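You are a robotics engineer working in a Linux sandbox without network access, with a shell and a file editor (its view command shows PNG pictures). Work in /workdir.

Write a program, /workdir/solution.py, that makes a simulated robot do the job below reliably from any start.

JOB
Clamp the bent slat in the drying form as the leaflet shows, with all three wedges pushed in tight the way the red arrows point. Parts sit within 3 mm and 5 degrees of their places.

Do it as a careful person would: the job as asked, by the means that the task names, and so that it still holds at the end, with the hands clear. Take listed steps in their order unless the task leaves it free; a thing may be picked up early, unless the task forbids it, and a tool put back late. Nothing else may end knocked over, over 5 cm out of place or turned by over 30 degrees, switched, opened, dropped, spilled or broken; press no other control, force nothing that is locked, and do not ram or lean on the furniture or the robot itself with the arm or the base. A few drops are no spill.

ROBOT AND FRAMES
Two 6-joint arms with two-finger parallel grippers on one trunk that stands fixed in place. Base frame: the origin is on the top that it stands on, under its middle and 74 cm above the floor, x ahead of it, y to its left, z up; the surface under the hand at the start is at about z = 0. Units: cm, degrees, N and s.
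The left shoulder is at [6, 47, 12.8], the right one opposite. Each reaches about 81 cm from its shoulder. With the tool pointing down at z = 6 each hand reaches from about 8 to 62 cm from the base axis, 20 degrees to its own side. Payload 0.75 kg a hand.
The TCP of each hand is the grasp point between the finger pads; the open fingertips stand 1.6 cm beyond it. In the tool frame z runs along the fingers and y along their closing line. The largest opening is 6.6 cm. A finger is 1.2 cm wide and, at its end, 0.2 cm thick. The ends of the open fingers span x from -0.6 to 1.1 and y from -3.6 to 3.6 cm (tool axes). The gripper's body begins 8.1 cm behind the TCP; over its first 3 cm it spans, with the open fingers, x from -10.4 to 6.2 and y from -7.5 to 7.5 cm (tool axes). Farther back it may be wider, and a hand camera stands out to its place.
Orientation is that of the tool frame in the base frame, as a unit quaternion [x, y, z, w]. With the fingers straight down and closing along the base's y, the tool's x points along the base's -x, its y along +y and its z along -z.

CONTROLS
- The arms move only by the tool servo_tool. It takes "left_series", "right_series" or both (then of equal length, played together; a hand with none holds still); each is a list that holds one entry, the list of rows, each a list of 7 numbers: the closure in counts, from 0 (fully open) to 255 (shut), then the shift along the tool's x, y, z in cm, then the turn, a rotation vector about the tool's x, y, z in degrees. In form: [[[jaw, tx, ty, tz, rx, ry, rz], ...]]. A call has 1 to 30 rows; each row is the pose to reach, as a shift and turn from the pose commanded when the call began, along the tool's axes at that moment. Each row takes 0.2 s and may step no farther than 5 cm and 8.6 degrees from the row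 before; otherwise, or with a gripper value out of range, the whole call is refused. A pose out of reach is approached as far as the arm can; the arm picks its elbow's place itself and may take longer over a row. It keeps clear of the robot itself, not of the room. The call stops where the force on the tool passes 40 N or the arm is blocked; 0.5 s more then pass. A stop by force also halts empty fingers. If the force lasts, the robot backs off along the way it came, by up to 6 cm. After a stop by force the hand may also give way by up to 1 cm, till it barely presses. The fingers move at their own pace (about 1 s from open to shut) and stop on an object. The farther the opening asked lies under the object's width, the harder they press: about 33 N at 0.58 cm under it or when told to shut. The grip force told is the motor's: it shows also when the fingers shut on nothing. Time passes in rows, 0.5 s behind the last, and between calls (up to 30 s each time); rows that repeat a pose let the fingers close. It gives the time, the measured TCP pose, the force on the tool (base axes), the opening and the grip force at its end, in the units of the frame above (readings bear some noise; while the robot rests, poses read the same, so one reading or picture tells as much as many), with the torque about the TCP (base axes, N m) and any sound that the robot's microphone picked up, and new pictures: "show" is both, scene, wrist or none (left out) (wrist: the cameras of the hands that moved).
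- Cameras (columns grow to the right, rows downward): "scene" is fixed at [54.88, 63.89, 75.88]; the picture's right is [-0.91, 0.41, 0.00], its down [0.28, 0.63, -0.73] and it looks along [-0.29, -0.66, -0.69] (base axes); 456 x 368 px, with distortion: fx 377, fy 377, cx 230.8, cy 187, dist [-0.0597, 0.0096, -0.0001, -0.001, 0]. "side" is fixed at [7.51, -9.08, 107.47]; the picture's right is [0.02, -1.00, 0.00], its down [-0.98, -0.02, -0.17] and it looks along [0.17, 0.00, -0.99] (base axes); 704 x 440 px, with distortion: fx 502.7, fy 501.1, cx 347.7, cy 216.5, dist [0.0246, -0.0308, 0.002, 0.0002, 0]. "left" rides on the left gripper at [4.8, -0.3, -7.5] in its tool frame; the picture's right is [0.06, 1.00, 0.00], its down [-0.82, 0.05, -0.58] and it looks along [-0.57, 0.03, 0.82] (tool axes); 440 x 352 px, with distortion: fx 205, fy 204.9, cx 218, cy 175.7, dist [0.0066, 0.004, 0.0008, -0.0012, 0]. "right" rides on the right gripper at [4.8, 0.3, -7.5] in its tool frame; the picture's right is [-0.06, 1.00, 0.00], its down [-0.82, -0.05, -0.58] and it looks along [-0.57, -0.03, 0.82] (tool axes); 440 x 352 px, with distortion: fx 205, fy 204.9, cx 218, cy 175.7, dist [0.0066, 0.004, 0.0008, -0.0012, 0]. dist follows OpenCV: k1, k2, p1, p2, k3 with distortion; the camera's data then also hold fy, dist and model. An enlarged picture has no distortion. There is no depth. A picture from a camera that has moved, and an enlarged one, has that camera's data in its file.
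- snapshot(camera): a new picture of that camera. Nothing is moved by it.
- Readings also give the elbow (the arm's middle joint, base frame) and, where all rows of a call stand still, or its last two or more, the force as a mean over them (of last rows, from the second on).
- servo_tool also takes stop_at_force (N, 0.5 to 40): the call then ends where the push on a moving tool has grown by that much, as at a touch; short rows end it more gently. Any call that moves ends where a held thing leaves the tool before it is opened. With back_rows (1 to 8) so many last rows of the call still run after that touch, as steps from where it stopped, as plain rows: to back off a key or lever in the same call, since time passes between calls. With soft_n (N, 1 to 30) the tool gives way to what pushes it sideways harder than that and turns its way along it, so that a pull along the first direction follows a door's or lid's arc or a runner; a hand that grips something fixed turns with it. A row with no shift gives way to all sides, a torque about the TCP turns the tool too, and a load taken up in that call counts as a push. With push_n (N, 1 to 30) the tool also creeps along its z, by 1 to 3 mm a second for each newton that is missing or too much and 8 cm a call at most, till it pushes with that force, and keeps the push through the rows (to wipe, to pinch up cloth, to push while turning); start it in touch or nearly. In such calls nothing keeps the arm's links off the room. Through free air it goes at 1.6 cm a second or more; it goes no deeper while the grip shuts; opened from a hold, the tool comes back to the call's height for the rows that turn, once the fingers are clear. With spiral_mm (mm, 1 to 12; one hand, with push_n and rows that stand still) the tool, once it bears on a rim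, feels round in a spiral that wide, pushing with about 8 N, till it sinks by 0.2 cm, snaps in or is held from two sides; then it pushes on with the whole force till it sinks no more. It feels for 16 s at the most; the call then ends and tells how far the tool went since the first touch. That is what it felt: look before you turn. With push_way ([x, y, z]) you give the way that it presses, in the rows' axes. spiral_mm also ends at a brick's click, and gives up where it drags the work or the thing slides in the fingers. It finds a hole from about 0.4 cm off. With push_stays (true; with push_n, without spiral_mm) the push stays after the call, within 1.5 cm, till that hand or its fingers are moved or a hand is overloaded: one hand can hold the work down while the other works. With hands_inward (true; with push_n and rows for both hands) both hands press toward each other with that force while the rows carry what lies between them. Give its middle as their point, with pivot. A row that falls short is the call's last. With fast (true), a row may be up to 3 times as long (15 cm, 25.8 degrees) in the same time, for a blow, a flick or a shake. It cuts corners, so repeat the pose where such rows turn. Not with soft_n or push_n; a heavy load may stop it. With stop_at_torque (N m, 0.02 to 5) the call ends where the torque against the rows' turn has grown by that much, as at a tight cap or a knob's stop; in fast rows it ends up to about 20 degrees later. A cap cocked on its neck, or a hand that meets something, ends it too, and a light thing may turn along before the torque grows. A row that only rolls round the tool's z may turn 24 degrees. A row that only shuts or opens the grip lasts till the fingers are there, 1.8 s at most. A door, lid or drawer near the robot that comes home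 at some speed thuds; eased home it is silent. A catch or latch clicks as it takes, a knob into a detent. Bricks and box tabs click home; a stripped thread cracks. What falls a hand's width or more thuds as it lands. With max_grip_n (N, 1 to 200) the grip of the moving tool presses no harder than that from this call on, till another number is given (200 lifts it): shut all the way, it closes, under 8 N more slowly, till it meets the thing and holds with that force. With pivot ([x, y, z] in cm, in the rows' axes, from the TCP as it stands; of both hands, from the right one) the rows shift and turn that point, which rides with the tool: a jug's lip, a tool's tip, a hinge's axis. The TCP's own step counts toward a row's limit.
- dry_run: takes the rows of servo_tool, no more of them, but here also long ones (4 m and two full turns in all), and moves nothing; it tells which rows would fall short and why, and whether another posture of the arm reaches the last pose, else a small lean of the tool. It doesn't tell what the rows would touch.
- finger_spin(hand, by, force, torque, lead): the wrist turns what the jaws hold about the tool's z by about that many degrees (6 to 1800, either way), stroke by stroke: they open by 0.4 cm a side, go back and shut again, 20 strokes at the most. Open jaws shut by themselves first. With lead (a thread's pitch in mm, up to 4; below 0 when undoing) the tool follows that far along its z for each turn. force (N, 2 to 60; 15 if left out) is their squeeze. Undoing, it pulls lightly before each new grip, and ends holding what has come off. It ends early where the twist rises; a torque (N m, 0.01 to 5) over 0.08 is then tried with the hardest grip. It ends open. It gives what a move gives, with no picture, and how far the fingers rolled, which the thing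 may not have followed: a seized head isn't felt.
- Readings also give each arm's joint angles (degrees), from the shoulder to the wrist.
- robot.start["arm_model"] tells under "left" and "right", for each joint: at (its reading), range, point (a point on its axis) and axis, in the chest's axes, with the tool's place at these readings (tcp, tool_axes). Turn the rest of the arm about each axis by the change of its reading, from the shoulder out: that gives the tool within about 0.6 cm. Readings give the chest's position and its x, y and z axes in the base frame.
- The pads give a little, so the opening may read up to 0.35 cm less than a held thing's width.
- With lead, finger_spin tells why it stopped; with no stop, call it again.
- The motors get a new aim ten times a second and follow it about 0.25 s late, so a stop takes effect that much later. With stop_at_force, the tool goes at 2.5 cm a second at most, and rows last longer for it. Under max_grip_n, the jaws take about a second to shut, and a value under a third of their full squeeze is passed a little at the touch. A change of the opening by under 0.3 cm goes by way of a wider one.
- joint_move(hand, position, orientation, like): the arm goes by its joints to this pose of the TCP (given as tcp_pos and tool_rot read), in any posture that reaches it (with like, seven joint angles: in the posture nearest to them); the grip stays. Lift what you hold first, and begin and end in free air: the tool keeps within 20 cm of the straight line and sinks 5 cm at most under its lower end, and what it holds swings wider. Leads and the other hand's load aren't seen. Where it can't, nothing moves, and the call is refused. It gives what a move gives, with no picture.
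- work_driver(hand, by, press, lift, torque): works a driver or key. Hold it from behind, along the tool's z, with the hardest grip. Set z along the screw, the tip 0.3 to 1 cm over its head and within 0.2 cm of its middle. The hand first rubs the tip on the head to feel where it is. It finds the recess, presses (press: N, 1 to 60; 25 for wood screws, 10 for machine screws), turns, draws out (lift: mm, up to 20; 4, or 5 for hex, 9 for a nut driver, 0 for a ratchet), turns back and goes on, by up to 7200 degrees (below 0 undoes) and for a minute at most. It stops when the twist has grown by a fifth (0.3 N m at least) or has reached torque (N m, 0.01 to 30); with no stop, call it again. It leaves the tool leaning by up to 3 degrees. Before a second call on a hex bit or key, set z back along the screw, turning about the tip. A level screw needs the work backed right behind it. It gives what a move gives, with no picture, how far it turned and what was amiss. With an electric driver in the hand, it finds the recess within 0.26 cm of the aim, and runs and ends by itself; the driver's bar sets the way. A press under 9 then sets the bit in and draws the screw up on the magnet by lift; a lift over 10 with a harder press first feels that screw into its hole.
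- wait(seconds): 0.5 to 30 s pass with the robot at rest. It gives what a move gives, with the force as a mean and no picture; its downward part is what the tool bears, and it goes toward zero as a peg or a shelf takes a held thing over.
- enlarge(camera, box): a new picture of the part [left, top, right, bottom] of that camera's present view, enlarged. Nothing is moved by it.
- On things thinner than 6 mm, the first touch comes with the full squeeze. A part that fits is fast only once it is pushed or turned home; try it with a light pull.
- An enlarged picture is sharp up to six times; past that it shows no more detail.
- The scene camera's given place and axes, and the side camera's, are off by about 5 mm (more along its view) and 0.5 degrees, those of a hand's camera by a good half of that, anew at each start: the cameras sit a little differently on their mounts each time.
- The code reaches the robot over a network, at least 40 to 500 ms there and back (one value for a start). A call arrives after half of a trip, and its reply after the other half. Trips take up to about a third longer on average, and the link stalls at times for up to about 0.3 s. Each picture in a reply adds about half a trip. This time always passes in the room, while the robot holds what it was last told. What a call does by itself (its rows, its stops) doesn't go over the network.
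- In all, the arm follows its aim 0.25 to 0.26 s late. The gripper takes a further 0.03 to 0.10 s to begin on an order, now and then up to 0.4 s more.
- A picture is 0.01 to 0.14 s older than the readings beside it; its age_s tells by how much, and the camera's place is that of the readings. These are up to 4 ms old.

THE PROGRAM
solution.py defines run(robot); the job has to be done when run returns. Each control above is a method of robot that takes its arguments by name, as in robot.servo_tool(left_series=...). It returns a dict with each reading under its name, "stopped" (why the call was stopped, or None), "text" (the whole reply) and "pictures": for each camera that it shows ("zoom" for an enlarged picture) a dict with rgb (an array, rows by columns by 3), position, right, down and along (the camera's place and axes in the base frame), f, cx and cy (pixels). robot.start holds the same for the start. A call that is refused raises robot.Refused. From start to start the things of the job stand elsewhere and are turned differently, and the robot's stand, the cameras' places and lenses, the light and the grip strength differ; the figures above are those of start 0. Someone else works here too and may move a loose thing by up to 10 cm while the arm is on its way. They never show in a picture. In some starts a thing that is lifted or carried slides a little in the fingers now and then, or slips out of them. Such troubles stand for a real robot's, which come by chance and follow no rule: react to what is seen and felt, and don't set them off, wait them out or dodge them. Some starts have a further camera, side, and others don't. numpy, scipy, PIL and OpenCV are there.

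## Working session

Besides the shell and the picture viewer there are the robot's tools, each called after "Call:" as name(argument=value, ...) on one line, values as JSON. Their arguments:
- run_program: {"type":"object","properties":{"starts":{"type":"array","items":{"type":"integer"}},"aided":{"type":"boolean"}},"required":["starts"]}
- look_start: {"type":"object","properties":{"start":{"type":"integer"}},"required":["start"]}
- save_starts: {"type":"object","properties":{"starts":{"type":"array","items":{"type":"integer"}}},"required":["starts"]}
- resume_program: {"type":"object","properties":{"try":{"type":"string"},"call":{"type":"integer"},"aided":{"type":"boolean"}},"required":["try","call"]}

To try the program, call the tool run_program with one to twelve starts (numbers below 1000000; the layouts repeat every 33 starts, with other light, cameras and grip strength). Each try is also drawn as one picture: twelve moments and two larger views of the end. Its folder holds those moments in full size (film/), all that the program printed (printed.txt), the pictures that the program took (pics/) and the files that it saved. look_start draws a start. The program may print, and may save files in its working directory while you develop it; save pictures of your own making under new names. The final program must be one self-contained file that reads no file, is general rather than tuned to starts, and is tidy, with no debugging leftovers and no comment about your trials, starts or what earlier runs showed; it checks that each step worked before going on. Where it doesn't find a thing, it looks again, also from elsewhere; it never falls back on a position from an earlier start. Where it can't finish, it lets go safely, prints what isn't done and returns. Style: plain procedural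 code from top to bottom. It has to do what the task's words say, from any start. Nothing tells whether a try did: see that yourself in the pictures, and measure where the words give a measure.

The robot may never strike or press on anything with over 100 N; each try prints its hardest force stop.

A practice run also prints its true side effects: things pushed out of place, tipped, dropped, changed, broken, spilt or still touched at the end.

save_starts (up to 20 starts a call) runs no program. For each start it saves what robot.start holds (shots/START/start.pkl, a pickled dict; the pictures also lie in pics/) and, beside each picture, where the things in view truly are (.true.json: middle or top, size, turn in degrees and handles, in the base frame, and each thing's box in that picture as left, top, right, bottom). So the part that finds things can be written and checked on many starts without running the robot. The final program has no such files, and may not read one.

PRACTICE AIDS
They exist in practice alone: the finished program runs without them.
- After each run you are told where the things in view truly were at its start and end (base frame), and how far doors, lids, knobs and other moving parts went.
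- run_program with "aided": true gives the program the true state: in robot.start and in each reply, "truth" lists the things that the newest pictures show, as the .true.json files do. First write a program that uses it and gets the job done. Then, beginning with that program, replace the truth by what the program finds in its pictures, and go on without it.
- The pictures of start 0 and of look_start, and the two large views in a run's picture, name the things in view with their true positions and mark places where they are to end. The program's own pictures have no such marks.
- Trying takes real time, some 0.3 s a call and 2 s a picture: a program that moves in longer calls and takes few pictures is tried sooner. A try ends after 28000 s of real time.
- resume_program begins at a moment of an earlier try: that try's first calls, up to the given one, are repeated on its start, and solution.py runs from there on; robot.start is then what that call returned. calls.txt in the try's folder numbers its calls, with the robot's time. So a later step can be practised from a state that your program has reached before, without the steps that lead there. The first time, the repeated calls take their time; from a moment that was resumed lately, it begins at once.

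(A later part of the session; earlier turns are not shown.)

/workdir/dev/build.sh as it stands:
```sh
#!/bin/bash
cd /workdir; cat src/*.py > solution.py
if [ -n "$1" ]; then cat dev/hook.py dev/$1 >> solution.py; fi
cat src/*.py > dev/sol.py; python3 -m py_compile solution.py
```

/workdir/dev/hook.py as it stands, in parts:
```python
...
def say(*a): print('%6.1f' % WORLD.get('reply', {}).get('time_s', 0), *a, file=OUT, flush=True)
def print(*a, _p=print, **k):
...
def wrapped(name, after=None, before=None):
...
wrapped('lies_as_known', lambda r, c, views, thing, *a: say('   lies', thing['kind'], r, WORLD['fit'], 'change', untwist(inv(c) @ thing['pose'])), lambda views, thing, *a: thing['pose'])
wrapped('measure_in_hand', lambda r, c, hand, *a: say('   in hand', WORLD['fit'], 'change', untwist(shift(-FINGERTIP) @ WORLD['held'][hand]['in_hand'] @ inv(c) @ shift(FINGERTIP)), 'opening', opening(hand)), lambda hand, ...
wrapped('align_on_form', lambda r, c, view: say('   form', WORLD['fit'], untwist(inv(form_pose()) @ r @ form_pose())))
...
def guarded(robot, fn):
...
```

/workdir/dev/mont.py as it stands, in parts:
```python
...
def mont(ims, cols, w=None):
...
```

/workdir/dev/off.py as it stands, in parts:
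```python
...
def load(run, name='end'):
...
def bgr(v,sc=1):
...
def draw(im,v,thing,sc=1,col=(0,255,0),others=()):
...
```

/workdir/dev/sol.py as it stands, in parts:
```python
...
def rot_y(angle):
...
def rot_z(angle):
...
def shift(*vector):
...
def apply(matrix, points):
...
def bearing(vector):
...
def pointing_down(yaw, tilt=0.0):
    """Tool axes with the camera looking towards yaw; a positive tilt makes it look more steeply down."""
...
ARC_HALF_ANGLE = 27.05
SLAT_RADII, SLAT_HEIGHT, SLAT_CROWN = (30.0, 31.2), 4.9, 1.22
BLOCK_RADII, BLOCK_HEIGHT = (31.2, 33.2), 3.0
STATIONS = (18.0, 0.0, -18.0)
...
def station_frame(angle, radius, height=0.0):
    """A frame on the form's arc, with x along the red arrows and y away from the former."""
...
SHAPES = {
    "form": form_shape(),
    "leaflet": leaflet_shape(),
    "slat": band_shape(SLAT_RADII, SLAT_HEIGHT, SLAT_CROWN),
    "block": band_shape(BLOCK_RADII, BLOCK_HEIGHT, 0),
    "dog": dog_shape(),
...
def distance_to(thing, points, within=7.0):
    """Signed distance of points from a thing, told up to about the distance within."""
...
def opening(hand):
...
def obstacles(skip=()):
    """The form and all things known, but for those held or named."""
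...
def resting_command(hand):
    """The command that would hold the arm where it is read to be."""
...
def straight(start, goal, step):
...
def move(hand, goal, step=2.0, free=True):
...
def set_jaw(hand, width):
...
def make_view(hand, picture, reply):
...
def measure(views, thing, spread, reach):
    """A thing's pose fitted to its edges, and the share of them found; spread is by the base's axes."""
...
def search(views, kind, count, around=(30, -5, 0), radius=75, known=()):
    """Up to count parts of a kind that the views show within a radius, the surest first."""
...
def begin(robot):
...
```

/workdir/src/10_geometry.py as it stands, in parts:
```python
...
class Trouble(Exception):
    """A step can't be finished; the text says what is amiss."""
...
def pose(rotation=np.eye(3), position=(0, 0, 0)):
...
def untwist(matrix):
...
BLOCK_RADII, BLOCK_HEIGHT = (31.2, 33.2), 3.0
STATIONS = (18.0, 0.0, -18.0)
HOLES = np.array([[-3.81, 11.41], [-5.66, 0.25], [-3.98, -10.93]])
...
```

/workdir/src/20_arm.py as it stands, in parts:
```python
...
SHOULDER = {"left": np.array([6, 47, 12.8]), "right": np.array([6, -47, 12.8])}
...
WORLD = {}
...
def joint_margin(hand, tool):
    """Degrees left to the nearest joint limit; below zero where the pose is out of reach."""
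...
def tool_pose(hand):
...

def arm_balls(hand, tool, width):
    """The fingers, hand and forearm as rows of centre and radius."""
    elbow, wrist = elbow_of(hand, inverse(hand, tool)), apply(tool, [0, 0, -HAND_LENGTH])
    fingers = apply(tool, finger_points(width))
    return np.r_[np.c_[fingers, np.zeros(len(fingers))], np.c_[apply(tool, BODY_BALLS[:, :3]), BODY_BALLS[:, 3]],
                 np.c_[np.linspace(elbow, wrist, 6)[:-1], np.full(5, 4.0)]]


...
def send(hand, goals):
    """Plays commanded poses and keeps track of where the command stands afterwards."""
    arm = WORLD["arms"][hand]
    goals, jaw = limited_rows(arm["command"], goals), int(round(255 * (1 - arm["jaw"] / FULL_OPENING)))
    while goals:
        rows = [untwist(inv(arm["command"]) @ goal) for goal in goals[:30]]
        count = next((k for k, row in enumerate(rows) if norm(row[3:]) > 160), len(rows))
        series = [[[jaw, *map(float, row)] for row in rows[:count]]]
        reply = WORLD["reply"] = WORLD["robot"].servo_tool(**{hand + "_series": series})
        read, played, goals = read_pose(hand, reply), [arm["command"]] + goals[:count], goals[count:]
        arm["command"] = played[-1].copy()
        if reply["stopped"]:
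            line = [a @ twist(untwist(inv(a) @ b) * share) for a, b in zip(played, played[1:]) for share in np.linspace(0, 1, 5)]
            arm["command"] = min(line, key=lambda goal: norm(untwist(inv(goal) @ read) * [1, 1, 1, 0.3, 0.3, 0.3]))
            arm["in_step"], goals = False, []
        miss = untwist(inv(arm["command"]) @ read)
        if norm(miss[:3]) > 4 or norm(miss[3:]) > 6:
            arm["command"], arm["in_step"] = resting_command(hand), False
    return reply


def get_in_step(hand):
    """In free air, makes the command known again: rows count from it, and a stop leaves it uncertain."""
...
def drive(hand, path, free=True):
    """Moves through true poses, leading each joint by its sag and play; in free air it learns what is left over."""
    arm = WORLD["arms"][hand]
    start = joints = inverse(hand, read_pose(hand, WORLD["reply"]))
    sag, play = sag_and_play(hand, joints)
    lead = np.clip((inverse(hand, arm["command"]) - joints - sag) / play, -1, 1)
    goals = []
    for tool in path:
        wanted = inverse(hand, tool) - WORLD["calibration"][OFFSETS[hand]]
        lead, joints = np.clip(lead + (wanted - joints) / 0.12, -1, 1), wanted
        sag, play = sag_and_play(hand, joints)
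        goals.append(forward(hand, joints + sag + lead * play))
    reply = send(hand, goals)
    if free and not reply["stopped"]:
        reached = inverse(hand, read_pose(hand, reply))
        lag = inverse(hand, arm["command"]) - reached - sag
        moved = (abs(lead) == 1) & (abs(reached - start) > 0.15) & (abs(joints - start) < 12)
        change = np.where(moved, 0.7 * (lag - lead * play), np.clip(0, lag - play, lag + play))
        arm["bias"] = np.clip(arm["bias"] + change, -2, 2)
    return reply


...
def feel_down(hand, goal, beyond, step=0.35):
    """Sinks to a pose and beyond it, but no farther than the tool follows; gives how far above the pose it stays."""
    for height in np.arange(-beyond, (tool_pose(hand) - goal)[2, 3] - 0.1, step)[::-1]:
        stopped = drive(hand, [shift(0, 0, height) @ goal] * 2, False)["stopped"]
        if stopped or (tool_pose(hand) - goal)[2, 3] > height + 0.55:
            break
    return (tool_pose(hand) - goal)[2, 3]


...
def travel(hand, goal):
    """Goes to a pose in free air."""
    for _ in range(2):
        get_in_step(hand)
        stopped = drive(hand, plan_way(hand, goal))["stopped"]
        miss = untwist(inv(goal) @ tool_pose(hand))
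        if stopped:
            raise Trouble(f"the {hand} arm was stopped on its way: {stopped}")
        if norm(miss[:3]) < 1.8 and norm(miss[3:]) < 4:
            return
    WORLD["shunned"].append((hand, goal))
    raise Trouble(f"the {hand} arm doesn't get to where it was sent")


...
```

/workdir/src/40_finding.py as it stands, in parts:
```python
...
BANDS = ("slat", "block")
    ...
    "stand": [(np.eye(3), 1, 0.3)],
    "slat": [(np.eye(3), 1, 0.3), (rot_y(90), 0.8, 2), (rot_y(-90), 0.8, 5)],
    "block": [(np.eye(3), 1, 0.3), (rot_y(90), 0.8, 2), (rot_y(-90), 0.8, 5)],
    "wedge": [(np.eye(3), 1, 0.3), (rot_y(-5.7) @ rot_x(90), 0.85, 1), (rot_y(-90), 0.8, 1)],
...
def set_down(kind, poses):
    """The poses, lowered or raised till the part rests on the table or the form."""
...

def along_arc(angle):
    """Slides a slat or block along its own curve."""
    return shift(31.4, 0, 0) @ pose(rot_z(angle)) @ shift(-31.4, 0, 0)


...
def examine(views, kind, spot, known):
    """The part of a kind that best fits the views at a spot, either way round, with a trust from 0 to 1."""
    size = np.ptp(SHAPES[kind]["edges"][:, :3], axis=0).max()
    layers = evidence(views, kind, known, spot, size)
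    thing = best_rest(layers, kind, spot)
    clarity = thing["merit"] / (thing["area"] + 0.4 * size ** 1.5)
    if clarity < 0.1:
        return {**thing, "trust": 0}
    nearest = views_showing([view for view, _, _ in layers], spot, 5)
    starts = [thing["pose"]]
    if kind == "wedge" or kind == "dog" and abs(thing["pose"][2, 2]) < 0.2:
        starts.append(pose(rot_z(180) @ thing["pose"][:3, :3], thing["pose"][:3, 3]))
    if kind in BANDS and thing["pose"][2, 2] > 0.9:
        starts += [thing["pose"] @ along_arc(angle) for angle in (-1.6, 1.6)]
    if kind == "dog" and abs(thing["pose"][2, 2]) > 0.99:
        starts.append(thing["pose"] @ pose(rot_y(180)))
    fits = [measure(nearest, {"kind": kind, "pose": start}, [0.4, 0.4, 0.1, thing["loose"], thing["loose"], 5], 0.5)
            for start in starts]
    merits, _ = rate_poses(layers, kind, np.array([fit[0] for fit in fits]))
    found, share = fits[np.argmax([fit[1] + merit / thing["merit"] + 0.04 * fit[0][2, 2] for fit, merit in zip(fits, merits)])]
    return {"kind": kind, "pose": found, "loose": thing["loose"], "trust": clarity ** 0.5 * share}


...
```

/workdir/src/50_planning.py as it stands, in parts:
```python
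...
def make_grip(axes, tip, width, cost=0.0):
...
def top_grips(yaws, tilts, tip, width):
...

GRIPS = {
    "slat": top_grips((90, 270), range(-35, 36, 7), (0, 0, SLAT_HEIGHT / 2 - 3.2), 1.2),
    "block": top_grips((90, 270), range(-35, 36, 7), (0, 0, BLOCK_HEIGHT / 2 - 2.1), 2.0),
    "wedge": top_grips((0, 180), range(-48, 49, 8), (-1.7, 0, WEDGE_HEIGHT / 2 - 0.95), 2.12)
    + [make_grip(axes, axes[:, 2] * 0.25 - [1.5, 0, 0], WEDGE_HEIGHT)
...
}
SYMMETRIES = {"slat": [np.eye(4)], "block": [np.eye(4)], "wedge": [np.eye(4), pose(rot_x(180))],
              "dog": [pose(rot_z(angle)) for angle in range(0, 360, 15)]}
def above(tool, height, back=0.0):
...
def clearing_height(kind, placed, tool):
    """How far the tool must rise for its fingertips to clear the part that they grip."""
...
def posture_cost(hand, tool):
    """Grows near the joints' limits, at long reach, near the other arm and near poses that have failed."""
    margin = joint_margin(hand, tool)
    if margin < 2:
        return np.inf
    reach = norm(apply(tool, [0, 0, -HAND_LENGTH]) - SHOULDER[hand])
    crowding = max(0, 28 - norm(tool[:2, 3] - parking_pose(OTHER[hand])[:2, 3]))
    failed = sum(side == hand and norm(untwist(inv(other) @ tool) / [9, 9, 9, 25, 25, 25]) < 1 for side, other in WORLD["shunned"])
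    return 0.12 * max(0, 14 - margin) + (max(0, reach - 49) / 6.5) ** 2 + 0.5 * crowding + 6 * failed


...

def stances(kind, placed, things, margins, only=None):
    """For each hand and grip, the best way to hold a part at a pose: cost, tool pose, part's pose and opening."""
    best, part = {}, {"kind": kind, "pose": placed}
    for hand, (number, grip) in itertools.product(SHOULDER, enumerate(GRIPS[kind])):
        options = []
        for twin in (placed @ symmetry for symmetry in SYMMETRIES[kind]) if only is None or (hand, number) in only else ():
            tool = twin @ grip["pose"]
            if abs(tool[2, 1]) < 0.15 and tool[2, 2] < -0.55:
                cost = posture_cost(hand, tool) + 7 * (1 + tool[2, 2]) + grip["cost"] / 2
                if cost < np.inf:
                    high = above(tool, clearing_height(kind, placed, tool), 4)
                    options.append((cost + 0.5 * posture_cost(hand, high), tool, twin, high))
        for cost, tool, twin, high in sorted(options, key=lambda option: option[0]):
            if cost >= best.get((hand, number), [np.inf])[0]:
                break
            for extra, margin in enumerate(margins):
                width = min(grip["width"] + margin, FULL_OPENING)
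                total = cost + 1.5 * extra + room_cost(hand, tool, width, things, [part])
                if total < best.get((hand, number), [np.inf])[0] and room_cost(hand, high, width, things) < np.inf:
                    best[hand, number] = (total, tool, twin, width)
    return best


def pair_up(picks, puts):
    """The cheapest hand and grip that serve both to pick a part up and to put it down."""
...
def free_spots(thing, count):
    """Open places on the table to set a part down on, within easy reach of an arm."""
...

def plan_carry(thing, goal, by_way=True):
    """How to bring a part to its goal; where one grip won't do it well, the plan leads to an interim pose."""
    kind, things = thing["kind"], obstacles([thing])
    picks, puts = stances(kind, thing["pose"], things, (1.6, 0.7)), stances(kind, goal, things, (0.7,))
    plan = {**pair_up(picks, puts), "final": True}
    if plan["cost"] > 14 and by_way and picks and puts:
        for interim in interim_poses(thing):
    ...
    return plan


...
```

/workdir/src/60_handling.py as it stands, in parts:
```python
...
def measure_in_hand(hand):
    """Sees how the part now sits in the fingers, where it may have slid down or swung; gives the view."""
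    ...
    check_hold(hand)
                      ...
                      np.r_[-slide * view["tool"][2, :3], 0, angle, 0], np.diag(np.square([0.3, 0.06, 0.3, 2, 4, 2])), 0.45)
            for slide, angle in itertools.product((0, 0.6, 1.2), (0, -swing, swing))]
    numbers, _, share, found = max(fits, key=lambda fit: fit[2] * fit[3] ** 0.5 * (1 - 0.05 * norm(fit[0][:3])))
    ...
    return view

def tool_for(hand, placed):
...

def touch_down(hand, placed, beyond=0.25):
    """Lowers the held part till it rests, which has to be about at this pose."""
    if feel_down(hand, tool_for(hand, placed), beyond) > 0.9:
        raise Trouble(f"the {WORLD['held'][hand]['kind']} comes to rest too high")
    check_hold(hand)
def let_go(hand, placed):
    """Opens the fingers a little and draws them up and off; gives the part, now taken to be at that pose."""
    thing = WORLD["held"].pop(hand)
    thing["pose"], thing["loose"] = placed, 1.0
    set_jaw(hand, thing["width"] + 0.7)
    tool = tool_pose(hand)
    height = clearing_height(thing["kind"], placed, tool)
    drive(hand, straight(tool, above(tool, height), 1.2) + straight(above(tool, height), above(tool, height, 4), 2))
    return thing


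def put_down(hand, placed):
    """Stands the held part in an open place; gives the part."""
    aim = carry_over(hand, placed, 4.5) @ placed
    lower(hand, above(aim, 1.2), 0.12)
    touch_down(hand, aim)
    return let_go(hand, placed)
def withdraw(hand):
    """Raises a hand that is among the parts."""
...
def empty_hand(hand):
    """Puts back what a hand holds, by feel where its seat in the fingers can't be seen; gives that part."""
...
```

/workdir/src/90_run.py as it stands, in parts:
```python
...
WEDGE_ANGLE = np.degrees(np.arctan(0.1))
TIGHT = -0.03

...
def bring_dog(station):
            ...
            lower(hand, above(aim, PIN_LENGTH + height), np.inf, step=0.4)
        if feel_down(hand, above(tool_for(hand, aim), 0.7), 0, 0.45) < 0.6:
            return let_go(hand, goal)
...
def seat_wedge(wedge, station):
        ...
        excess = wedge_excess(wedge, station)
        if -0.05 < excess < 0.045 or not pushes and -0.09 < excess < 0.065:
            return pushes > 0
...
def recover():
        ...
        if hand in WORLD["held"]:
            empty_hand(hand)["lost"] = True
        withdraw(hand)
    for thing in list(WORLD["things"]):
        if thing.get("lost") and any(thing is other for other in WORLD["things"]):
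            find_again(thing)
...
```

View /workdir/runs/022_start5/film.png

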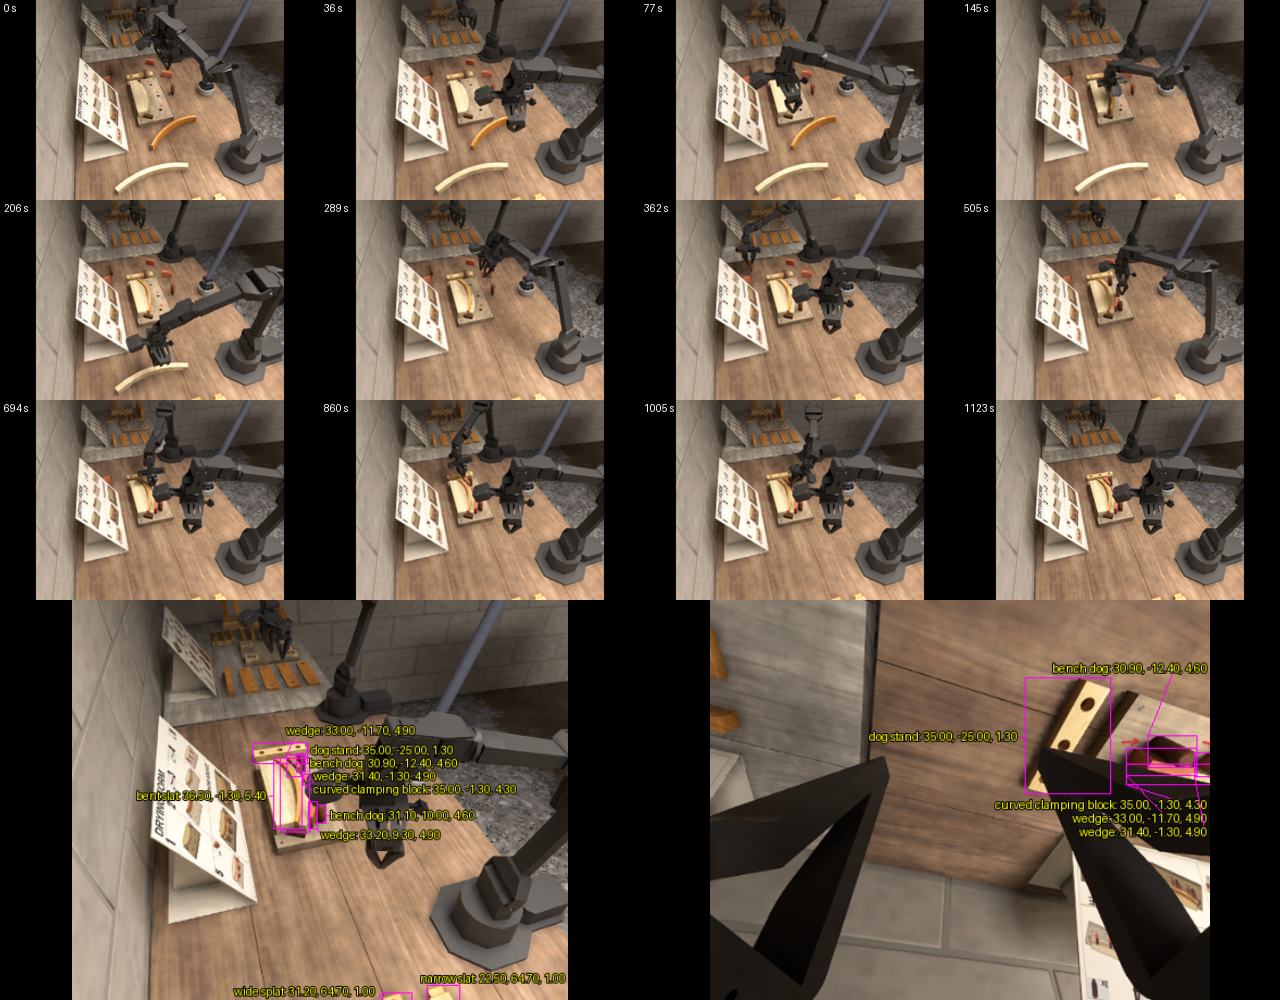

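```bash
cd /workdir && cat > dev/adv.py <<'E'
import sys; sys.path.insert(0,'/workdir/dev')
from off import *
import glob,re,os
R=[]
for f in sorted(sum([glob.glob(f'/workdir/runs/{p}*/out.txt') for p in sys.argv[1:]],[])):
    d=pickle.load(open(os.path.dirname(f)+'/end.pkl','rb'))
    stand=[t for h,p,r in d['views'] for t in r.get('truth',[]) if t['name']=='dog stand']
    if not stand: continue
    F=shift(stand[0]['centre'][0],stand[0]['centre'][1]+23.5,0)
    snaps=[(r['time_s'],r['truth']) for h,p,r in d['views'] if 'truth' in r]
    for l in open(f):
        m=re.match(r'\s*([\d.]+)\s+EXCESS (\d) (\S+)',l)
        if m:
            t,st,ex=float(m[1]),int(m[2]),float(m[3]); P=F@station_frame(STATIONS[st],34.075)
            near=[tr for tt,tr in snaps if t-14<tt<=t+1]
            w=[apply(inv(P),x['centre']) for tr in near for x in tr if x['name']=='wedge' and norm(apply(inv(P),x['centre'])[:2])<2.5]
            if w: R.append((st,ex,w[-1][0],w[-1][1]))
    del d
R=np.array(R)
for st in range(3):
    for lo,hi in ((-2.5,-0.6),(-0.6,-0.08),(-0.08,0.2)):
        S=R[(R[:,0]==st)&(R[:,1]>lo)&(R[:,1]<hi)]; e=S[:,2]-S[:,1]
        print(st,(lo,hi),len(S),'advance-excess %.3f sd %.3f'%(e.mean(),e.std()),'radial %.3f'%S[:,3].mean())
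    S=R[(R[:,0]==st)&(R[:,1]>-0.08)]; print('  ',' '.join('%.3f:%.2f'%(a,b) for a,b in S[np.argsort(S[:,1])][:,1:3]))
E
python3 dev/adv.py 021 022
```

```text
0 (-2.5, -0.6) 7 advance-excess 0.185 sd 0.036 radial 0.263
0 (-0.6, -0.08) 7 advance-excess 0.189 sd 0.046 radial 0.142
0 (-0.08, 0.2) 17 advance-excess 0.198 sd 0.036 radial 0.150
   -0.027:0.13 -0.026:0.13 -0.025:0.13 -0.022:0.13 -0.019:0.23 -0.011:0.23 -0.008:0.13 -0.005:0.23 -0.002:0.13 0.002:0.23 0.009:0.23 0.009:0.23 0.011:0.23 0.012:0.23 0.015:0.23 0.044:0.26 0.045:0.26
1 (-2.5, -0.6) 7 advance-excess 0.237 sd 0.023 radial 0.239
1 (-0.6, -0.08) 6 advance-excess 0.224 sd 0.030 radial 0.125
1 (-0.08, 0.2) 16 advance-excess 0.255 sd 0.045 radial 0.125
   -0.032:0.20 -0.025:0.20 -0.020:0.20 -0.020:0.20 -0.008:0.30 -0.006:0.30 -0.004:0.30 -0.004:0.30 -0.002:0.30 -0.001:0.20 -0.000:0.20 0.001:0.20 0.005:0.30 0.005:0.20 0.012:0.30 0.025:0.30
2 (-2.5, -0.6) 6 advance-excess 0.264 sd 0.020 radial 0.299
2 (-0.6, -0.08) 6 advance-excess 0.300 sd 0.034 radial 0.164
2 (-0.08, 0.2) 17 advance-excess 0.315 sd 0.014 radial 0.105
   -0.056:0.28 -0.055:0.28 -0.052:0.28 -0.049:0.28 -0.037:0.28 -0.033:0.28 -0.031:0.28 -0.023:0.28 -0.023:0.28 -0.019:0.28 -0.018:0.28 -0.018:0.28 -0.018:0.28 0.045:0.37 0.047:0.37 0.047:0.37 0.049:0.37
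```

```bash
cd /workdir
python3 - <<'E'
import re
def sub(f,a,b):
    s=open(f).read(); assert s.count(a)==1,(f,a,s.count(a)); open(f,'w').write(s.replace(a,b))
sub('src/10_geometry.py','STATIONS = (18.0, 0.0, -18.0)','STATIONS = (17.9, 0.0, -17.9)')
sub('src/20_arm.py','''        if norm(miss[:3]) > 4 or norm(miss[3:]) > 6:
''','''        if "out of reach" in reply["text"] or norm(miss[:3]) > 4 or norm(miss[3:]) > 6:
''')
sub('src/20_arm.py','''    if free and not reply["stopped"]:''','''    if free and arm["in_step"]:''')
sub('src/20_arm.py','''        stopped = drive(hand, [shift(0, 0, height) @ goal] * 2, False)["stopped"]
        if stopped or (tool_pose(hand) - goal)[2, 3] > height + 0.55:
            break
''','''        reply = drive(hand, [shift(0, 0, height) @ goal] * 2, False)
        lag = (tool_pose(hand) - goal)[2, 3] - height
        if reply["stopped"] or lag > (0.5 if reply[hand + "_contact_force"][2] > 4.5 else 1.1):
            break
''')
sub('src/20_arm.py','''        miss = untwist(inv(goal) @ tool_pose(hand))
        if stopped:
            raise Trouble(f"the {hand} arm was stopped on its way: {stopped}")
''','''        if stopped:
            raise Trouble(f"the {hand} arm was stopped on its way: {stopped}")
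        get_in_step(hand)
        miss = untwist(inv(goal) @ tool_pose(hand))
''')
sub('src/50_planning.py','''    """Grows near the joints' limits, at long reach, near the other arm and near poses that have failed."""
    margin = joint_margin(hand, tool)
    if margin < 2:
        return np.inf
''','''    """Grows near the joints' limits, at long reach, near the arm's foot or the other arm, and near failed poses."""
    margin = joint_margin(hand, tool)
    foot = norm(apply(tool, HAND_CORE) - SHOULDER[hand] + [0, 0, 9.7], axis=1).min() - 15
    if margin < 2 or foot < -0.3:
        return np.inf
''')
sub('src/50_planning.py','''    return 0.12 * max(0, 14 - margin) + (max(0, reach - 49) / 6.5) ** 2 + 0.5 * crowding + 6 * failed
''','''    return (0.12 * max(0, 14 - margin) + (max(0, reach - 49) / 6.5) ** 2 + 4 * max(0, 1.6 - foot) ** 2 + 0.5 * crowding
            + 9 * failed)
''')
sub('src/20_arm.py','''

def arm_balls(''','''HAND_CORE = np.array([[-0.5, 0, -1], [0.3, 4, -5.6], [0.3, -4, -5.6], [-2.2, 0, -9.7], [-5.7, 0, -13]])


def arm_balls(''')
sub('src/60_handling.py','itertools.product((0, 0.6, 1.2), (0, -swing, swing))','itertools.product((0, 0.6, 1.2, 1.8), (0, -swing, swing))')
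sub('src/60_handling.py','''def touch_down(hand, placed, beyond=0.25):
    """Lowers the held part till it rests, which has to be about at this pose."""
    if feel_down(hand, tool_for(hand, placed), beyond) > 0.9:
''','''def sinks_to(hand, placed, beyond, allowed):
    """Lowers the held part by feel and tells whether it gets there; if it stops early, it may have slid in the hand."""
    if feel_down(hand, tool_for(hand, placed), beyond) < allowed:
        return True
    measure_in_hand(hand)
    return feel_down(hand, tool_for(hand, placed), beyond) < allowed


def touch_down(hand, placed, beyond=0.25):
    """Lowers the held part till it rests, which has to be about at this pose."""
    if not sinks_to(hand, placed, beyond, 0.9):
''')
sub('src/90_run.py','''        if feel_down(hand, above(tool_for(hand, aim), 0.7), 0, 0.45) < 0.6:''','''        if sinks_to(hand, above(aim, 0.7), 0, 0.6):''')
sub('src/90_run.py','TIGHT = -0.03','TIGHT = -0.08')
sub('src/90_run.py','''        if -0.05 < excess < 0.045 or not pushes and -0.09 < excess < 0.065:''','''        if abs(excess) < (0.05 if 0 < pushes < 4 else 0.075):''')
sub('src/90_run.py','''            empty_hand(hand)["lost"] = True
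        withdraw(hand)
''','''            empty_hand(hand)["lost"] = True
        withdraw(hand)
        WORLD["arms"][hand]["in_step"] = False
''')
E
sed -i 's/^    if kind and len(views) < 3: FITS.append.*/&\n    WORLD.setdefault("best", []).append((r[2] * r[3] ** 0.5, WORLD["fit"])); WORLD["best"] = WORLD["best"][-12:]/' dev/hook.py
sed -i "s/say('   in hand', WORLD\['fit'\]/say('   in hand', max(WORLD['best'])[1]/" dev/hook.py
dev/build.sh t_job.py; W=220 dev/o.sh 022_start2 140 260 | cut -c1-220
```

```text
 148.2    lies slat True v[24] share 0.71 n 75 change [-0.21 -0.66 -0.04 -0.05  1.1   1.24]
 151.8    lies slat True v[25] share 0.99 n 73 change [-0.06  0.57 -0.11  1.24 -0.2  -1.54]
 157.8     feel right beyond 0 left [ 0.01 -0.03  0.2 ] F [-0.2, 1.1, 1.6]
 161.1  pick slat True opening 1.12
 166.5     send right {} moved [ 15.54 -12.84   6.19] F [-3.1, -5.7, -0.7] stopped in row 21 (right hand): the held thing left the tool; the commanded pose is now the measured one []
 166.5 PRINT trouble: the right arm was stopped on its way: stopped in row 21 (right hand): the held thing left the tool; the commanded pose is now the measured one
 166.5  let go right [-0. -0.  0. -0. -0.  0.] F [-3.1, -5.7, -0.7]
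 184.7   search slat [26, 27] ['[25.69 11.73  0.37] yaw -56.9 tilt 89.3 t0.56'] cpu 0.8
 184.7 STEP slat None
 184.7   plan slat [25.69 11.73  0.37] cost inf None None True cpu 0.5
 184.7   plan slat [25.69 11.73  0.37] cost inf None None True cpu 0.4
 184.7 PRINT trouble: there is no way to grip the slat and bring it to its place
 184.7 STEP slat None
 184.7   plan slat [25.69 11.73  0.37] cost inf None None True cpu 0.4
 184.7   plan slat [25.69 11.73  0.37] cost inf None None True cpu 0.4
 184.7 PRINT trouble: there is no way to grip the slat and bring it to its place
 184.7 STEP slat None
 184.7   plan slat [25.69 11.73  0.37] cost inf None None True cpu 0.5
 184.7   plan slat [25.69 11.73  0.37] cost inf None None True cpu 0.4
 184.7 PRINT trouble: there is no way to grip the slat and bring it to its place
 184.7 STEP slat None
 184.7   plan slat [25.69 11.73  0.37] cost inf None None True cpu 0.3
 184.7   plan slat [25.69 11.73  0.37] cost inf None None True cpu 0.3
 184.7 PRINT trouble: there is no way to grip the slat and bring it to its place
 191.9 PRINT not done: slat, block, dog 1, dog 2, dog 3, wedge 1, wedge 2, wedge 3
 191.9 form [ 35.24 -11.38   0.02   0.18] cpu 48
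```

```bash
cd /workdir && cat > dev/flat.py <<'E'
import sys; sys.path.insert(0,'/workdir/dev')
from off import *
import time
ims=[]
for run,ids,spot in (('022_start2',(26,27),(25,10,1.5)),('019_start7',(23,24),(35,28,1.5))):
    d=pickle.load(open(f'/workdir/runs/{run}/end.pkl','rb')); WORLD.clear(); WORLD.update(d['W']); vs=[]
    for k in ids:
        hand,pic,rep=d['views'][k]; v=make_view(hand,pic,rep); v['id']=k
        f=v['focal']; M=np.array([[f[0],0,pic['cx']],[0,f[1],pic['cy']],[0,0,1]]); v['rgb']=cv2.undistort(pic['rgb'],M,np.array(pic.get('dist',np.zeros(5)),float)); vs.append(v)
        print([ (t['centre'],t['yaw'],t['tilt'],t['size']) for t in rep['truth'] if t['name']=='bent slat'])
    known=[t for t in WORLD['things'] if t['kind']!='slat']; WORLD['things']=known
    t=time.time(); found=search(vs,'slat',1,np.array(spot,float),14,known)
    print(run,[(f['pose'][:3].round(2).tolist(),f['trust']) for f in found],time.time()-t)
    for v in vs:
        im=bgr(v,1.6)
        for f in found: draw(im,v,f,1.6)
        ims.append(im)
cv2.imwrite('/workdir/v/a.png',mont(ims,2))
E
python3 dev/flat.py
```

```text
[([25.5, 11.8, 2.2], -6.0, 90, [28.4, 4.4, 5.2])]
[([25.5, 11.8, 2.2], -6.0, 90, [28.4, 4.4, 5.2])]
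022_start2 [([[0.01, -1.0, -0.08, 25.74], [-0.05, 0.08, -1.0, 11.71], [1.0, 0.02, -0.05, 0.35]], np.float64(0.6176103335463913))] 0.9379372596740723
[([35.7, 28.5, 2.2], -177.0, 90, [28.4, 4.4, 5.2])]
[([35.7, 28.5, 2.2], -177.0, 90, [28.4, 4.4, 5.2])]
019_start7 [([[-0.01, 1.0, -0.06, 35.06], [-0.08, 0.06, 0.99, 28.65], [1.0, 0.02, 0.08, 0.57]], np.float64(0.48975077210195417))] 0.9285435676574707
```

View /workdir/v/a.png

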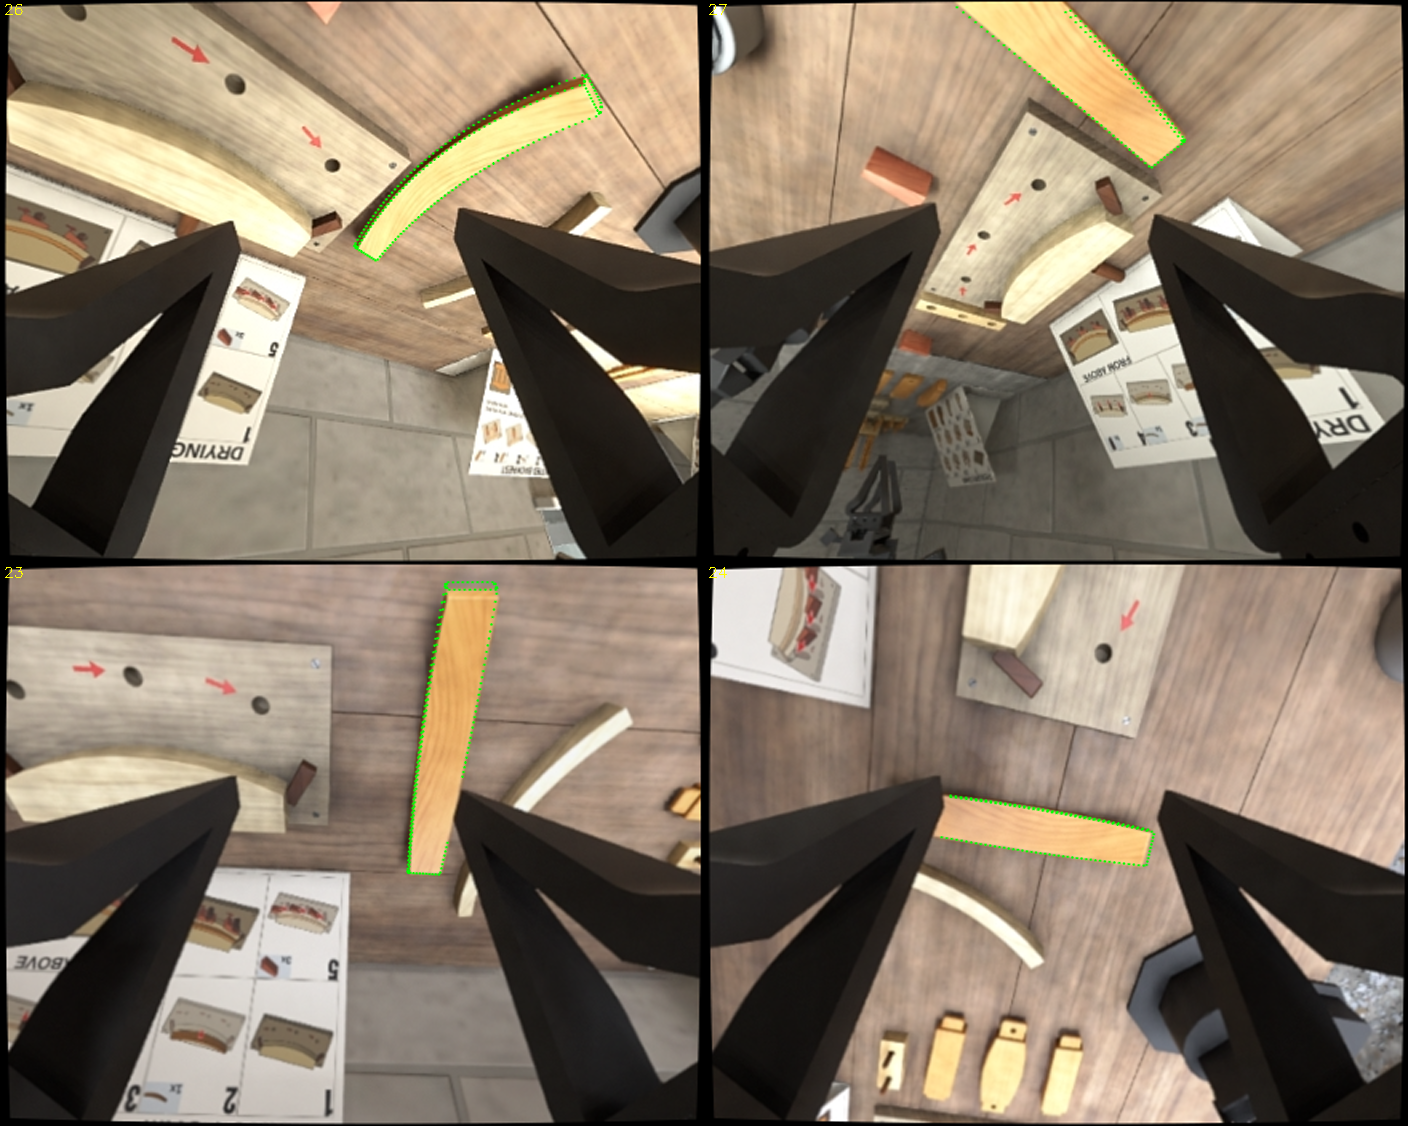

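```bash
cd /workdir && cat >> dev/flat.py <<'E'
ims=[]
for run,ids,c,yaw in (('022_start2',(26,27),(25.5,11.8),-6),('019_start7',(23,24),(35.7,28.5),-177)):
    d=pickle.load(open(f'/workdir/runs/{run}/end.pkl','rb')); WORLD.clear(); WORLD.update(d['W']); vs=[]
    for k in ids:
        hand,pic,rep=d['views'][k]; v=make_view(hand,pic,rep); v['id']=k
        f=v['focal']; M=np.array([[f[0],0,pic['cx']],[0,f[1],pic['cy']],[0,0,1]]); v['rgb']=cv2.undistort(pic['rgb'],M,np.array(pic.get('dist',np.zeros(5)),float)); vs.append(v)
    WORLD['things']=[t for t in WORLD['things'] if t['kind']!='slat']
    print(run,WORLD['calibration'][:4])
    best=[]
    for turn in (90,-90):
        P=pose(rot_z(yaw+turn)@rot_y(-90),(*c,0.6))
        for sub in (vs,vs[:1],vs[1:]):
            Q,share=measure(sub,{'kind':'slat','pose':P},[0.5,0.5,0.1,0.4,0.4,4],0.9)
            print(turn,len(sub),Q[:3,3],Q[2,:3],'%.2f'%share)
            if len(sub)==2: best.append((share,Q))
    for v in vs:
        im=bgr(v,1.6); draw(im,v,{'kind':'slat','pose':max(best,key=lambda b:b[0])[1]},1.6); ims.append(im)
cv2.imwrite('/workdir/v/a.png',mont(ims,2))
E
python3 dev/flat.py | tail -14
```

```text
022_start2 [ 35.24 -11.38   0.02   0.18]
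90 2 [25.74 11.71  0.31] [ 1.    0.01 -0.01] 0.78
90 1 [25.46 11.52  0.58] [ 1.    0.   -0.01] 0.79
90 1 [25.41 11.85  0.63] [ 1. -0.  0.] 0.72
-90 2 [25.61 12.    0.58] [ 1.   -0.02 -0.01] 0.50
-90 1 [25.43 11.62  0.58] [ 1. -0.  0.] 0.50
-90 1 [25.51 11.86  0.64] [ 1.  0. -0.] 0.60
019_start7 [34.96 -1.38 -0.12  0.51]
90 2 [35.46 28.64  0.54] [ 1.   -0.01  0.01] 0.63
90 1 [35.36 28.57  0.53] [ 1.   -0.01  0.01] 0.69
90 1 [35.55 28.62  0.65] [1. 0. 0.] 0.67
-90 2 [35.44 28.37  0.52] [ 1.  0. -0.] 0.50
-90 1 [35.44 28.2   0.54] [ 1.  0. -0.] 0.45
-90 1 [35.51 28.34  0.63] [ 1. -0. -0.] 0.51
```

```bash
cd /workdir && python3 - <<'E'
def sub(f,a,b):
    s=open(f).read(); assert s.count(a)==1,(f,a,s.count(a)); open(f,'w').write(s.replace(a,b))
sub('src/40_finding.py','''    "slat": [(np.eye(3), 1, 0.3), (rot_y(90), 0.8, 2), (rot_y(-90), 0.8, 5)],
    "block": [(np.eye(3), 1, 0.3), (rot_y(90), 0.8, 2), (rot_y(-90), 0.8, 5)],''','''    "slat": [(np.eye(3), 1, 0.3), (rot_y(90), 0.8, 0.6), (rot_y(-90), 0.8, 0.6)],
    "block": [(np.eye(3), 1, 0.3), (rot_y(90), 0.8, 0.6), (rot_y(-90), 0.8, 0.6)],''')
sub('src/40_finding.py','''    if kind == "wedge" or kind == "dog" and abs(thing["pose"][2, 2]) < 0.2:''','''    if kind == "wedge" or kind in ("dog", "slat") and abs(thing["pose"][2, 2]) < 0.2:''')
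sub('src/50_planning.py','''GRIPS = {
    "slat": top_grips((90, 270), range(-35, 36, 7), (0, 0, SLAT_HEIGHT / 2 - 3.2), 1.2),
    "block": top_grips((90, 270), range(-35, 36, 7), (0, 0, BLOCK_HEIGHT / 2 - 2.1), 2.0),
''','''def band_grips(radii, height, crown, depth):
    """Grips across the thickness of a band that stands, and across the height of one that lies."""
    grips = top_grips((90, 270), range(-35, 36, 7), (0, 0, height / 2 - depth), np.ptp(radii))
    for side, yaw, tilt, angle in itertools.product((1, -1), (90, 270), (-18, 0, 18), (0, 7, -7, 14, -14)):
        lower = crown * (angle / ARC_HALF_ANGLE) ** 2
        grip = make_grip(rot_y(90 * side) @ pointing_down(yaw, tilt), (-side * (np.ptp(radii) / 2 - 0.2), 0, -lower / 2),
                         height - lower, abs(angle) / 2)
        grips.append({**grip, "pose": along_arc(angle, np.mean(radii)) @ grip["pose"]})
    return grips


GRIPS = {
    "slat": band_grips(SLAT_RADII, SLAT_HEIGHT, SLAT_CROWN, 3.2),
    "block": band_grips(BLOCK_RADII, BLOCK_HEIGHT, 0, 2.1),
''')
sub('src/40_finding.py','''def along_arc(angle):
    """Slides a slat or block along its own curve."""
    return shift(31.4, 0, 0) @ pose(rot_z(angle)) @ shift(-31.4, 0, 0)''','''def along_arc(angle, radius=31.4):
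    """Slides a slat or block along its own curve."""
    return shift(radius, 0, 0) @ pose(rot_z(angle)) @ shift(-radius, 0, 0)''')
sub('src/50_planning.py','''def stances(kind, placed, things, margins, only=None):''','''def stances(kind, placed, things, margins, only=None, rolled=False):''')
sub('src/50_planning.py','''            if abs(tool[2, 1]) < 0.15 and tool[2, 2] < -0.55:''','''            if rolled or abs(tool[2, 1]) < 0.15 and tool[2, 2] < -0.55:''')
sub('src/50_planning.py','''def plan_carry(thing, goal, by_way=True):
    """How to bring a part to its goal; where one grip won't do it well, the plan leads to an interim pose."""
    kind, things = thing["kind"], obstacles([thing])
    picks, puts = stances(kind, thing["pose"], things, (1.6, 0.7)), stances(kind, goal, things, (0.7,))
    plan = {**pair_up(picks, puts), "final": True}
''','''def stood_up(kind, placed):
    """The upright pose that a band leaning past its tipping point falls into."""
    return set_down(kind, pose(rot_z(bearing(placed[:3, 1]) - 90), placed[:3, 3])[None])[0]


def plan_raising(thing, picks, things):
    """How to take a band that lies on its side to an open place, rolled so far that it tips upright when let go."""
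    kind, plans = thing["kind"], [{"cost": np.inf}]
    lean = rot_y(-np.sign(thing["pose"][2, 0]) * (90 - RAISING_ROLL[kind]))
    for spot, yaw in itertools.product(free_spots(thing, 5), range(0, 360, 20)):
        leaning = set_down(kind, pose(rot_z(yaw) @ lean, spot)[None])[0]
        room = min(distance_to(other, apply(leaning, SHAPES[kind]["edges"][::6, :3])).min() for other in things)
        if room > 1.5:
            plan = pair_up(picks, stances(kind, above(leaning, 1.5), things, (0,), picks, True))
            plans.append({**plan, "cost": plan["cost"] + max(0, 5 - room), "to": leaning, "final": False})
    return min(plans, key=lambda plan: plan["cost"])


def plan_carry(thing, goal, by_way=True):
    """How to bring a part to its goal; where one grip won't do it well, the plan leads to an interim pose."""
    kind, things = thing["kind"], obstacles([thing])
    picks, puts = stances(kind, thing["pose"], things, (1.6, 0.7)), stances(kind, goal, things, (0.7,))
    if kind in BANDS and abs(thing["pose"][2, 2]) < 0.5 and by_way:
        return plan_raising(thing, picks, things)
    plan = {**pair_up(picks, puts), "final": True}
''')
sub('src/50_planning.py','''SYMMETRIES = {''','''RAISING_ROLL = {"slat": 61, "block": 52}
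SYMMETRIES = {''')
sub('src/60_handling.py','''    """Opens the fingers a little and draws them up and off; gives the part, now taken to be at that pose."""
    thing = WORLD["held"].pop(hand)
    thing["pose"], thing["loose"] = placed, 1.0
    set_jaw(hand, thing["width"] + 0.7)
    tool = tool_pose(hand)
    height = clearing_height(thing["kind"], placed, tool)
    drive(hand, straight(tool, above(tool, height), 1.2) + straight(above(tool, height), above(tool, height, 4), 2))
    return thing
''','''    """Opens the fingers a little and draws them up and off; gives the part, now taken to be at that pose.

    From a leaning band they draw back first, since it rests on the lower finger.
    """
    thing, tool = WORLD["held"].pop(hand), tool_pose(hand)
    thing["pose"], thing["loose"] = placed, 1.0
    set_jaw(hand, thing["width"] + 0.7)
    if abs(tool[2, 1]) > 0.6:
        thing["pose"] = stood_up(thing["kind"], placed)
        move(hand, above(tool, 0.3, 6), 0.5, False)
        tool = tool_pose(hand)
    height = clearing_height(thing["kind"], placed, tool)
    drive(hand, straight(tool, above(tool, height), 1.2) + straight(above(tool, height), above(tool, height, 4), 2))
    return thing
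''')
E
grep -n "16[0-9]\.\|17[0-9]\.\|18[0-9]\." runs/022_start2/calls.txt | tail -22
cat > dev/t_flat.py <<'E'
import os
RUN = open('/workdir/dev/which.txt').read().strip() if os.path.exists('/workdir/dev/which.txt') else None
def job(robot):
    d = pickle.load(open(f'/workdir/runs/{RUN}/end.pkl', 'rb'))
    begin(robot)
    for k in ('calibration', 'covariance', 'things', 'wall', 'form_found', 'table_colours'): WORLD[k] = d['W'][k]
E
python3 - <<'E'
import pickle
d=pickle.load(open('/workdir/runs/022_start2/end.pkl','rb'))
print([ (k,type(v)) for k,v in d['W'].items()])
E
```

```text
84:84 161.1 s servo_tool
85:85 166.5 s servo_tool
86:86 168.6 s servo_tool
87:87 171.2 s servo_tool
88:88 173.0 s servo_tool
89:89 173.8 s joint_move
90:90 176.1 s servo_tool
91:91 176.1 s snapshot
92:92 179.9 s servo_tool
93:93 181.7 s servo_tool
94:94 184.7 s servo_tool
95:95 184.8 s snapshot
[('things', <class 'list'>), ('held', <class 'dict'>), ('shunned', <class 'list'>), ('form_found', <class 'bool'>), ('wall', <class 'numpy.float64'>), ('calibration', <class 'numpy.ndarray'>), ('covariance', <class 'numpy.ndarray'>), ('table_colours', <class 'dict'>), ('arms', <class 'dict'>), ('cpu', <class 'float'>), ('fit', <class 'str'>), ('reply', <class 'dict'>)]
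```

```bash
cd /workdir && cat > dev/resume.py <<'E'
def resume_from(RUN, steps, lost=('slat',), things=None):
    global begin, get_bearings, STEPS
    d = pickle.load(open(f'/workdir/runs/{RUN}/end.pkl', 'rb')); b = begin
    def begin(robot):
        start = robot.start
        class R:
            Refused = robot.Refused
            def __getattr__(self, n): return getattr(robot, n)
        r = R(); r.start = {**d['views'][0][2], 'pictures': {h: p for h, p, _ in d['views'][:2]}}
        b(r); WORLD['robot'] = robot; WORLD['reply'] = robot.wait(seconds=0.5)
        for k in ('calibration', 'covariance', 'things', 'wall', 'form_found', 'table_colours'): WORLD[k] = d['W'][k]
        for h in SHOULDER: WORLD['arms'][h]['command'] = resting_command(h)
        for t in WORLD['things']:
            t['lost'] = t['kind'] in lost
    def get_bearings(): pass
    STEPS = STEPS[:steps]
def truth_of(name):
    r = WORLD['robot'].snapshot(camera='scene')
    return [(t['centre'], t['yaw'], t['tilt']) for t in r.get('truth', []) if name in t['name']]
E
cat > dev/t_flat.py <<'E'
exec(open('/workdir/dev/resume.py').read())
resume_from('022_start2', 1)
def _peek(r, c, hand, *a):
    if abs(tool_pose(hand)[2, 1]) > 0.6:
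        say('   peek', truth_of('bent slat'), 'opening', opening(hand), 'F', WORLD['reply'][hand + '_contact_force'], 'roll %.1f' % np.degrees(np.arcsin(abs(tool_pose(hand)[2, 1])))); WORLD['robot'].snapshot(camera=hand)
for n in ('touch_down', 'set_jaw', 'move'): wrapped(n, _peek)
job = run
def run(robot): guarded(robot, job)
E
dev/build.sh t_flat.py
```

```text
(no output)
```

Call:
resume_program(try="022_start2", call=88, aided=true)

```text
start 2: the program ran to its end; ended at 341 s after 112 calls; force stops 0; side effects: none; picture: runs/026_start2/film.png
truly, at the start (base frame, cm): bent slat middle [39.9, 10.2, 2.6], turned 135.0 degrees; curved clamping block middle [31.2, 32.0, 1.5], turned 178.0 degrees; bench dog middle [10.2, -31.5, 3.8], turned 96.0 degrees; wedge middle [21.2, -56.9, 2.1], turned -83.0 degrees; bench dog middle [49.2, -9.9, 1.2], turned -89.0 degrees; wedge middle [17.6, -8.2, 2.1], turned -9.0 degrees; bench dog middle [21.4, -18.9, 3.8], turned -94.0 degrees; wedge middle [30.9, -53.9, 2.1], turned 167.0 degrees; dog stand middle [35.0, -35.0, 1.3], turned -90.0 degrees; leaflet middle [62.7, -11.5, 13.3], turned -90.0 degrees
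truly, at the end (base frame, cm): bent slat middle [36.5, -11.3, 5.4], turned -90.0 degrees; curved clamping block middle [31.2, 32.0, 1.5], turned 178.0 degrees; bench dog middle [10.2, -31.5, 3.8], turned 96.0 degrees; wedge middle [21.2, -56.9, 2.1], turned -83.0 degrees; bench dog middle [49.2, -9.9, 1.2], turned -89.0 degrees; wedge middle [17.6, -8.2, 2.1], turned -9.0 degrees; bench dog middle [21.4, -18.9, 3.8], turned -94.0 degrees; wedge middle [30.9, -53.9, 2.1], turned 167.0 degrees; dog stand middle [35.0, -35.0, 1.3], turned -90.0 degrees; wide splat middle [31.2, 54.7, 1.0], turned -1.0 degrees; narrow slat middle [22.5, 54.7, 1.0], turned 2.0 degrees; narrow slat middle [39.7, 54.7, 1.0], turned -3.0 degrees; peg stand middle [47.0, 56.5, 0.9], turned -90.0 degrees
the slat is clamped
```

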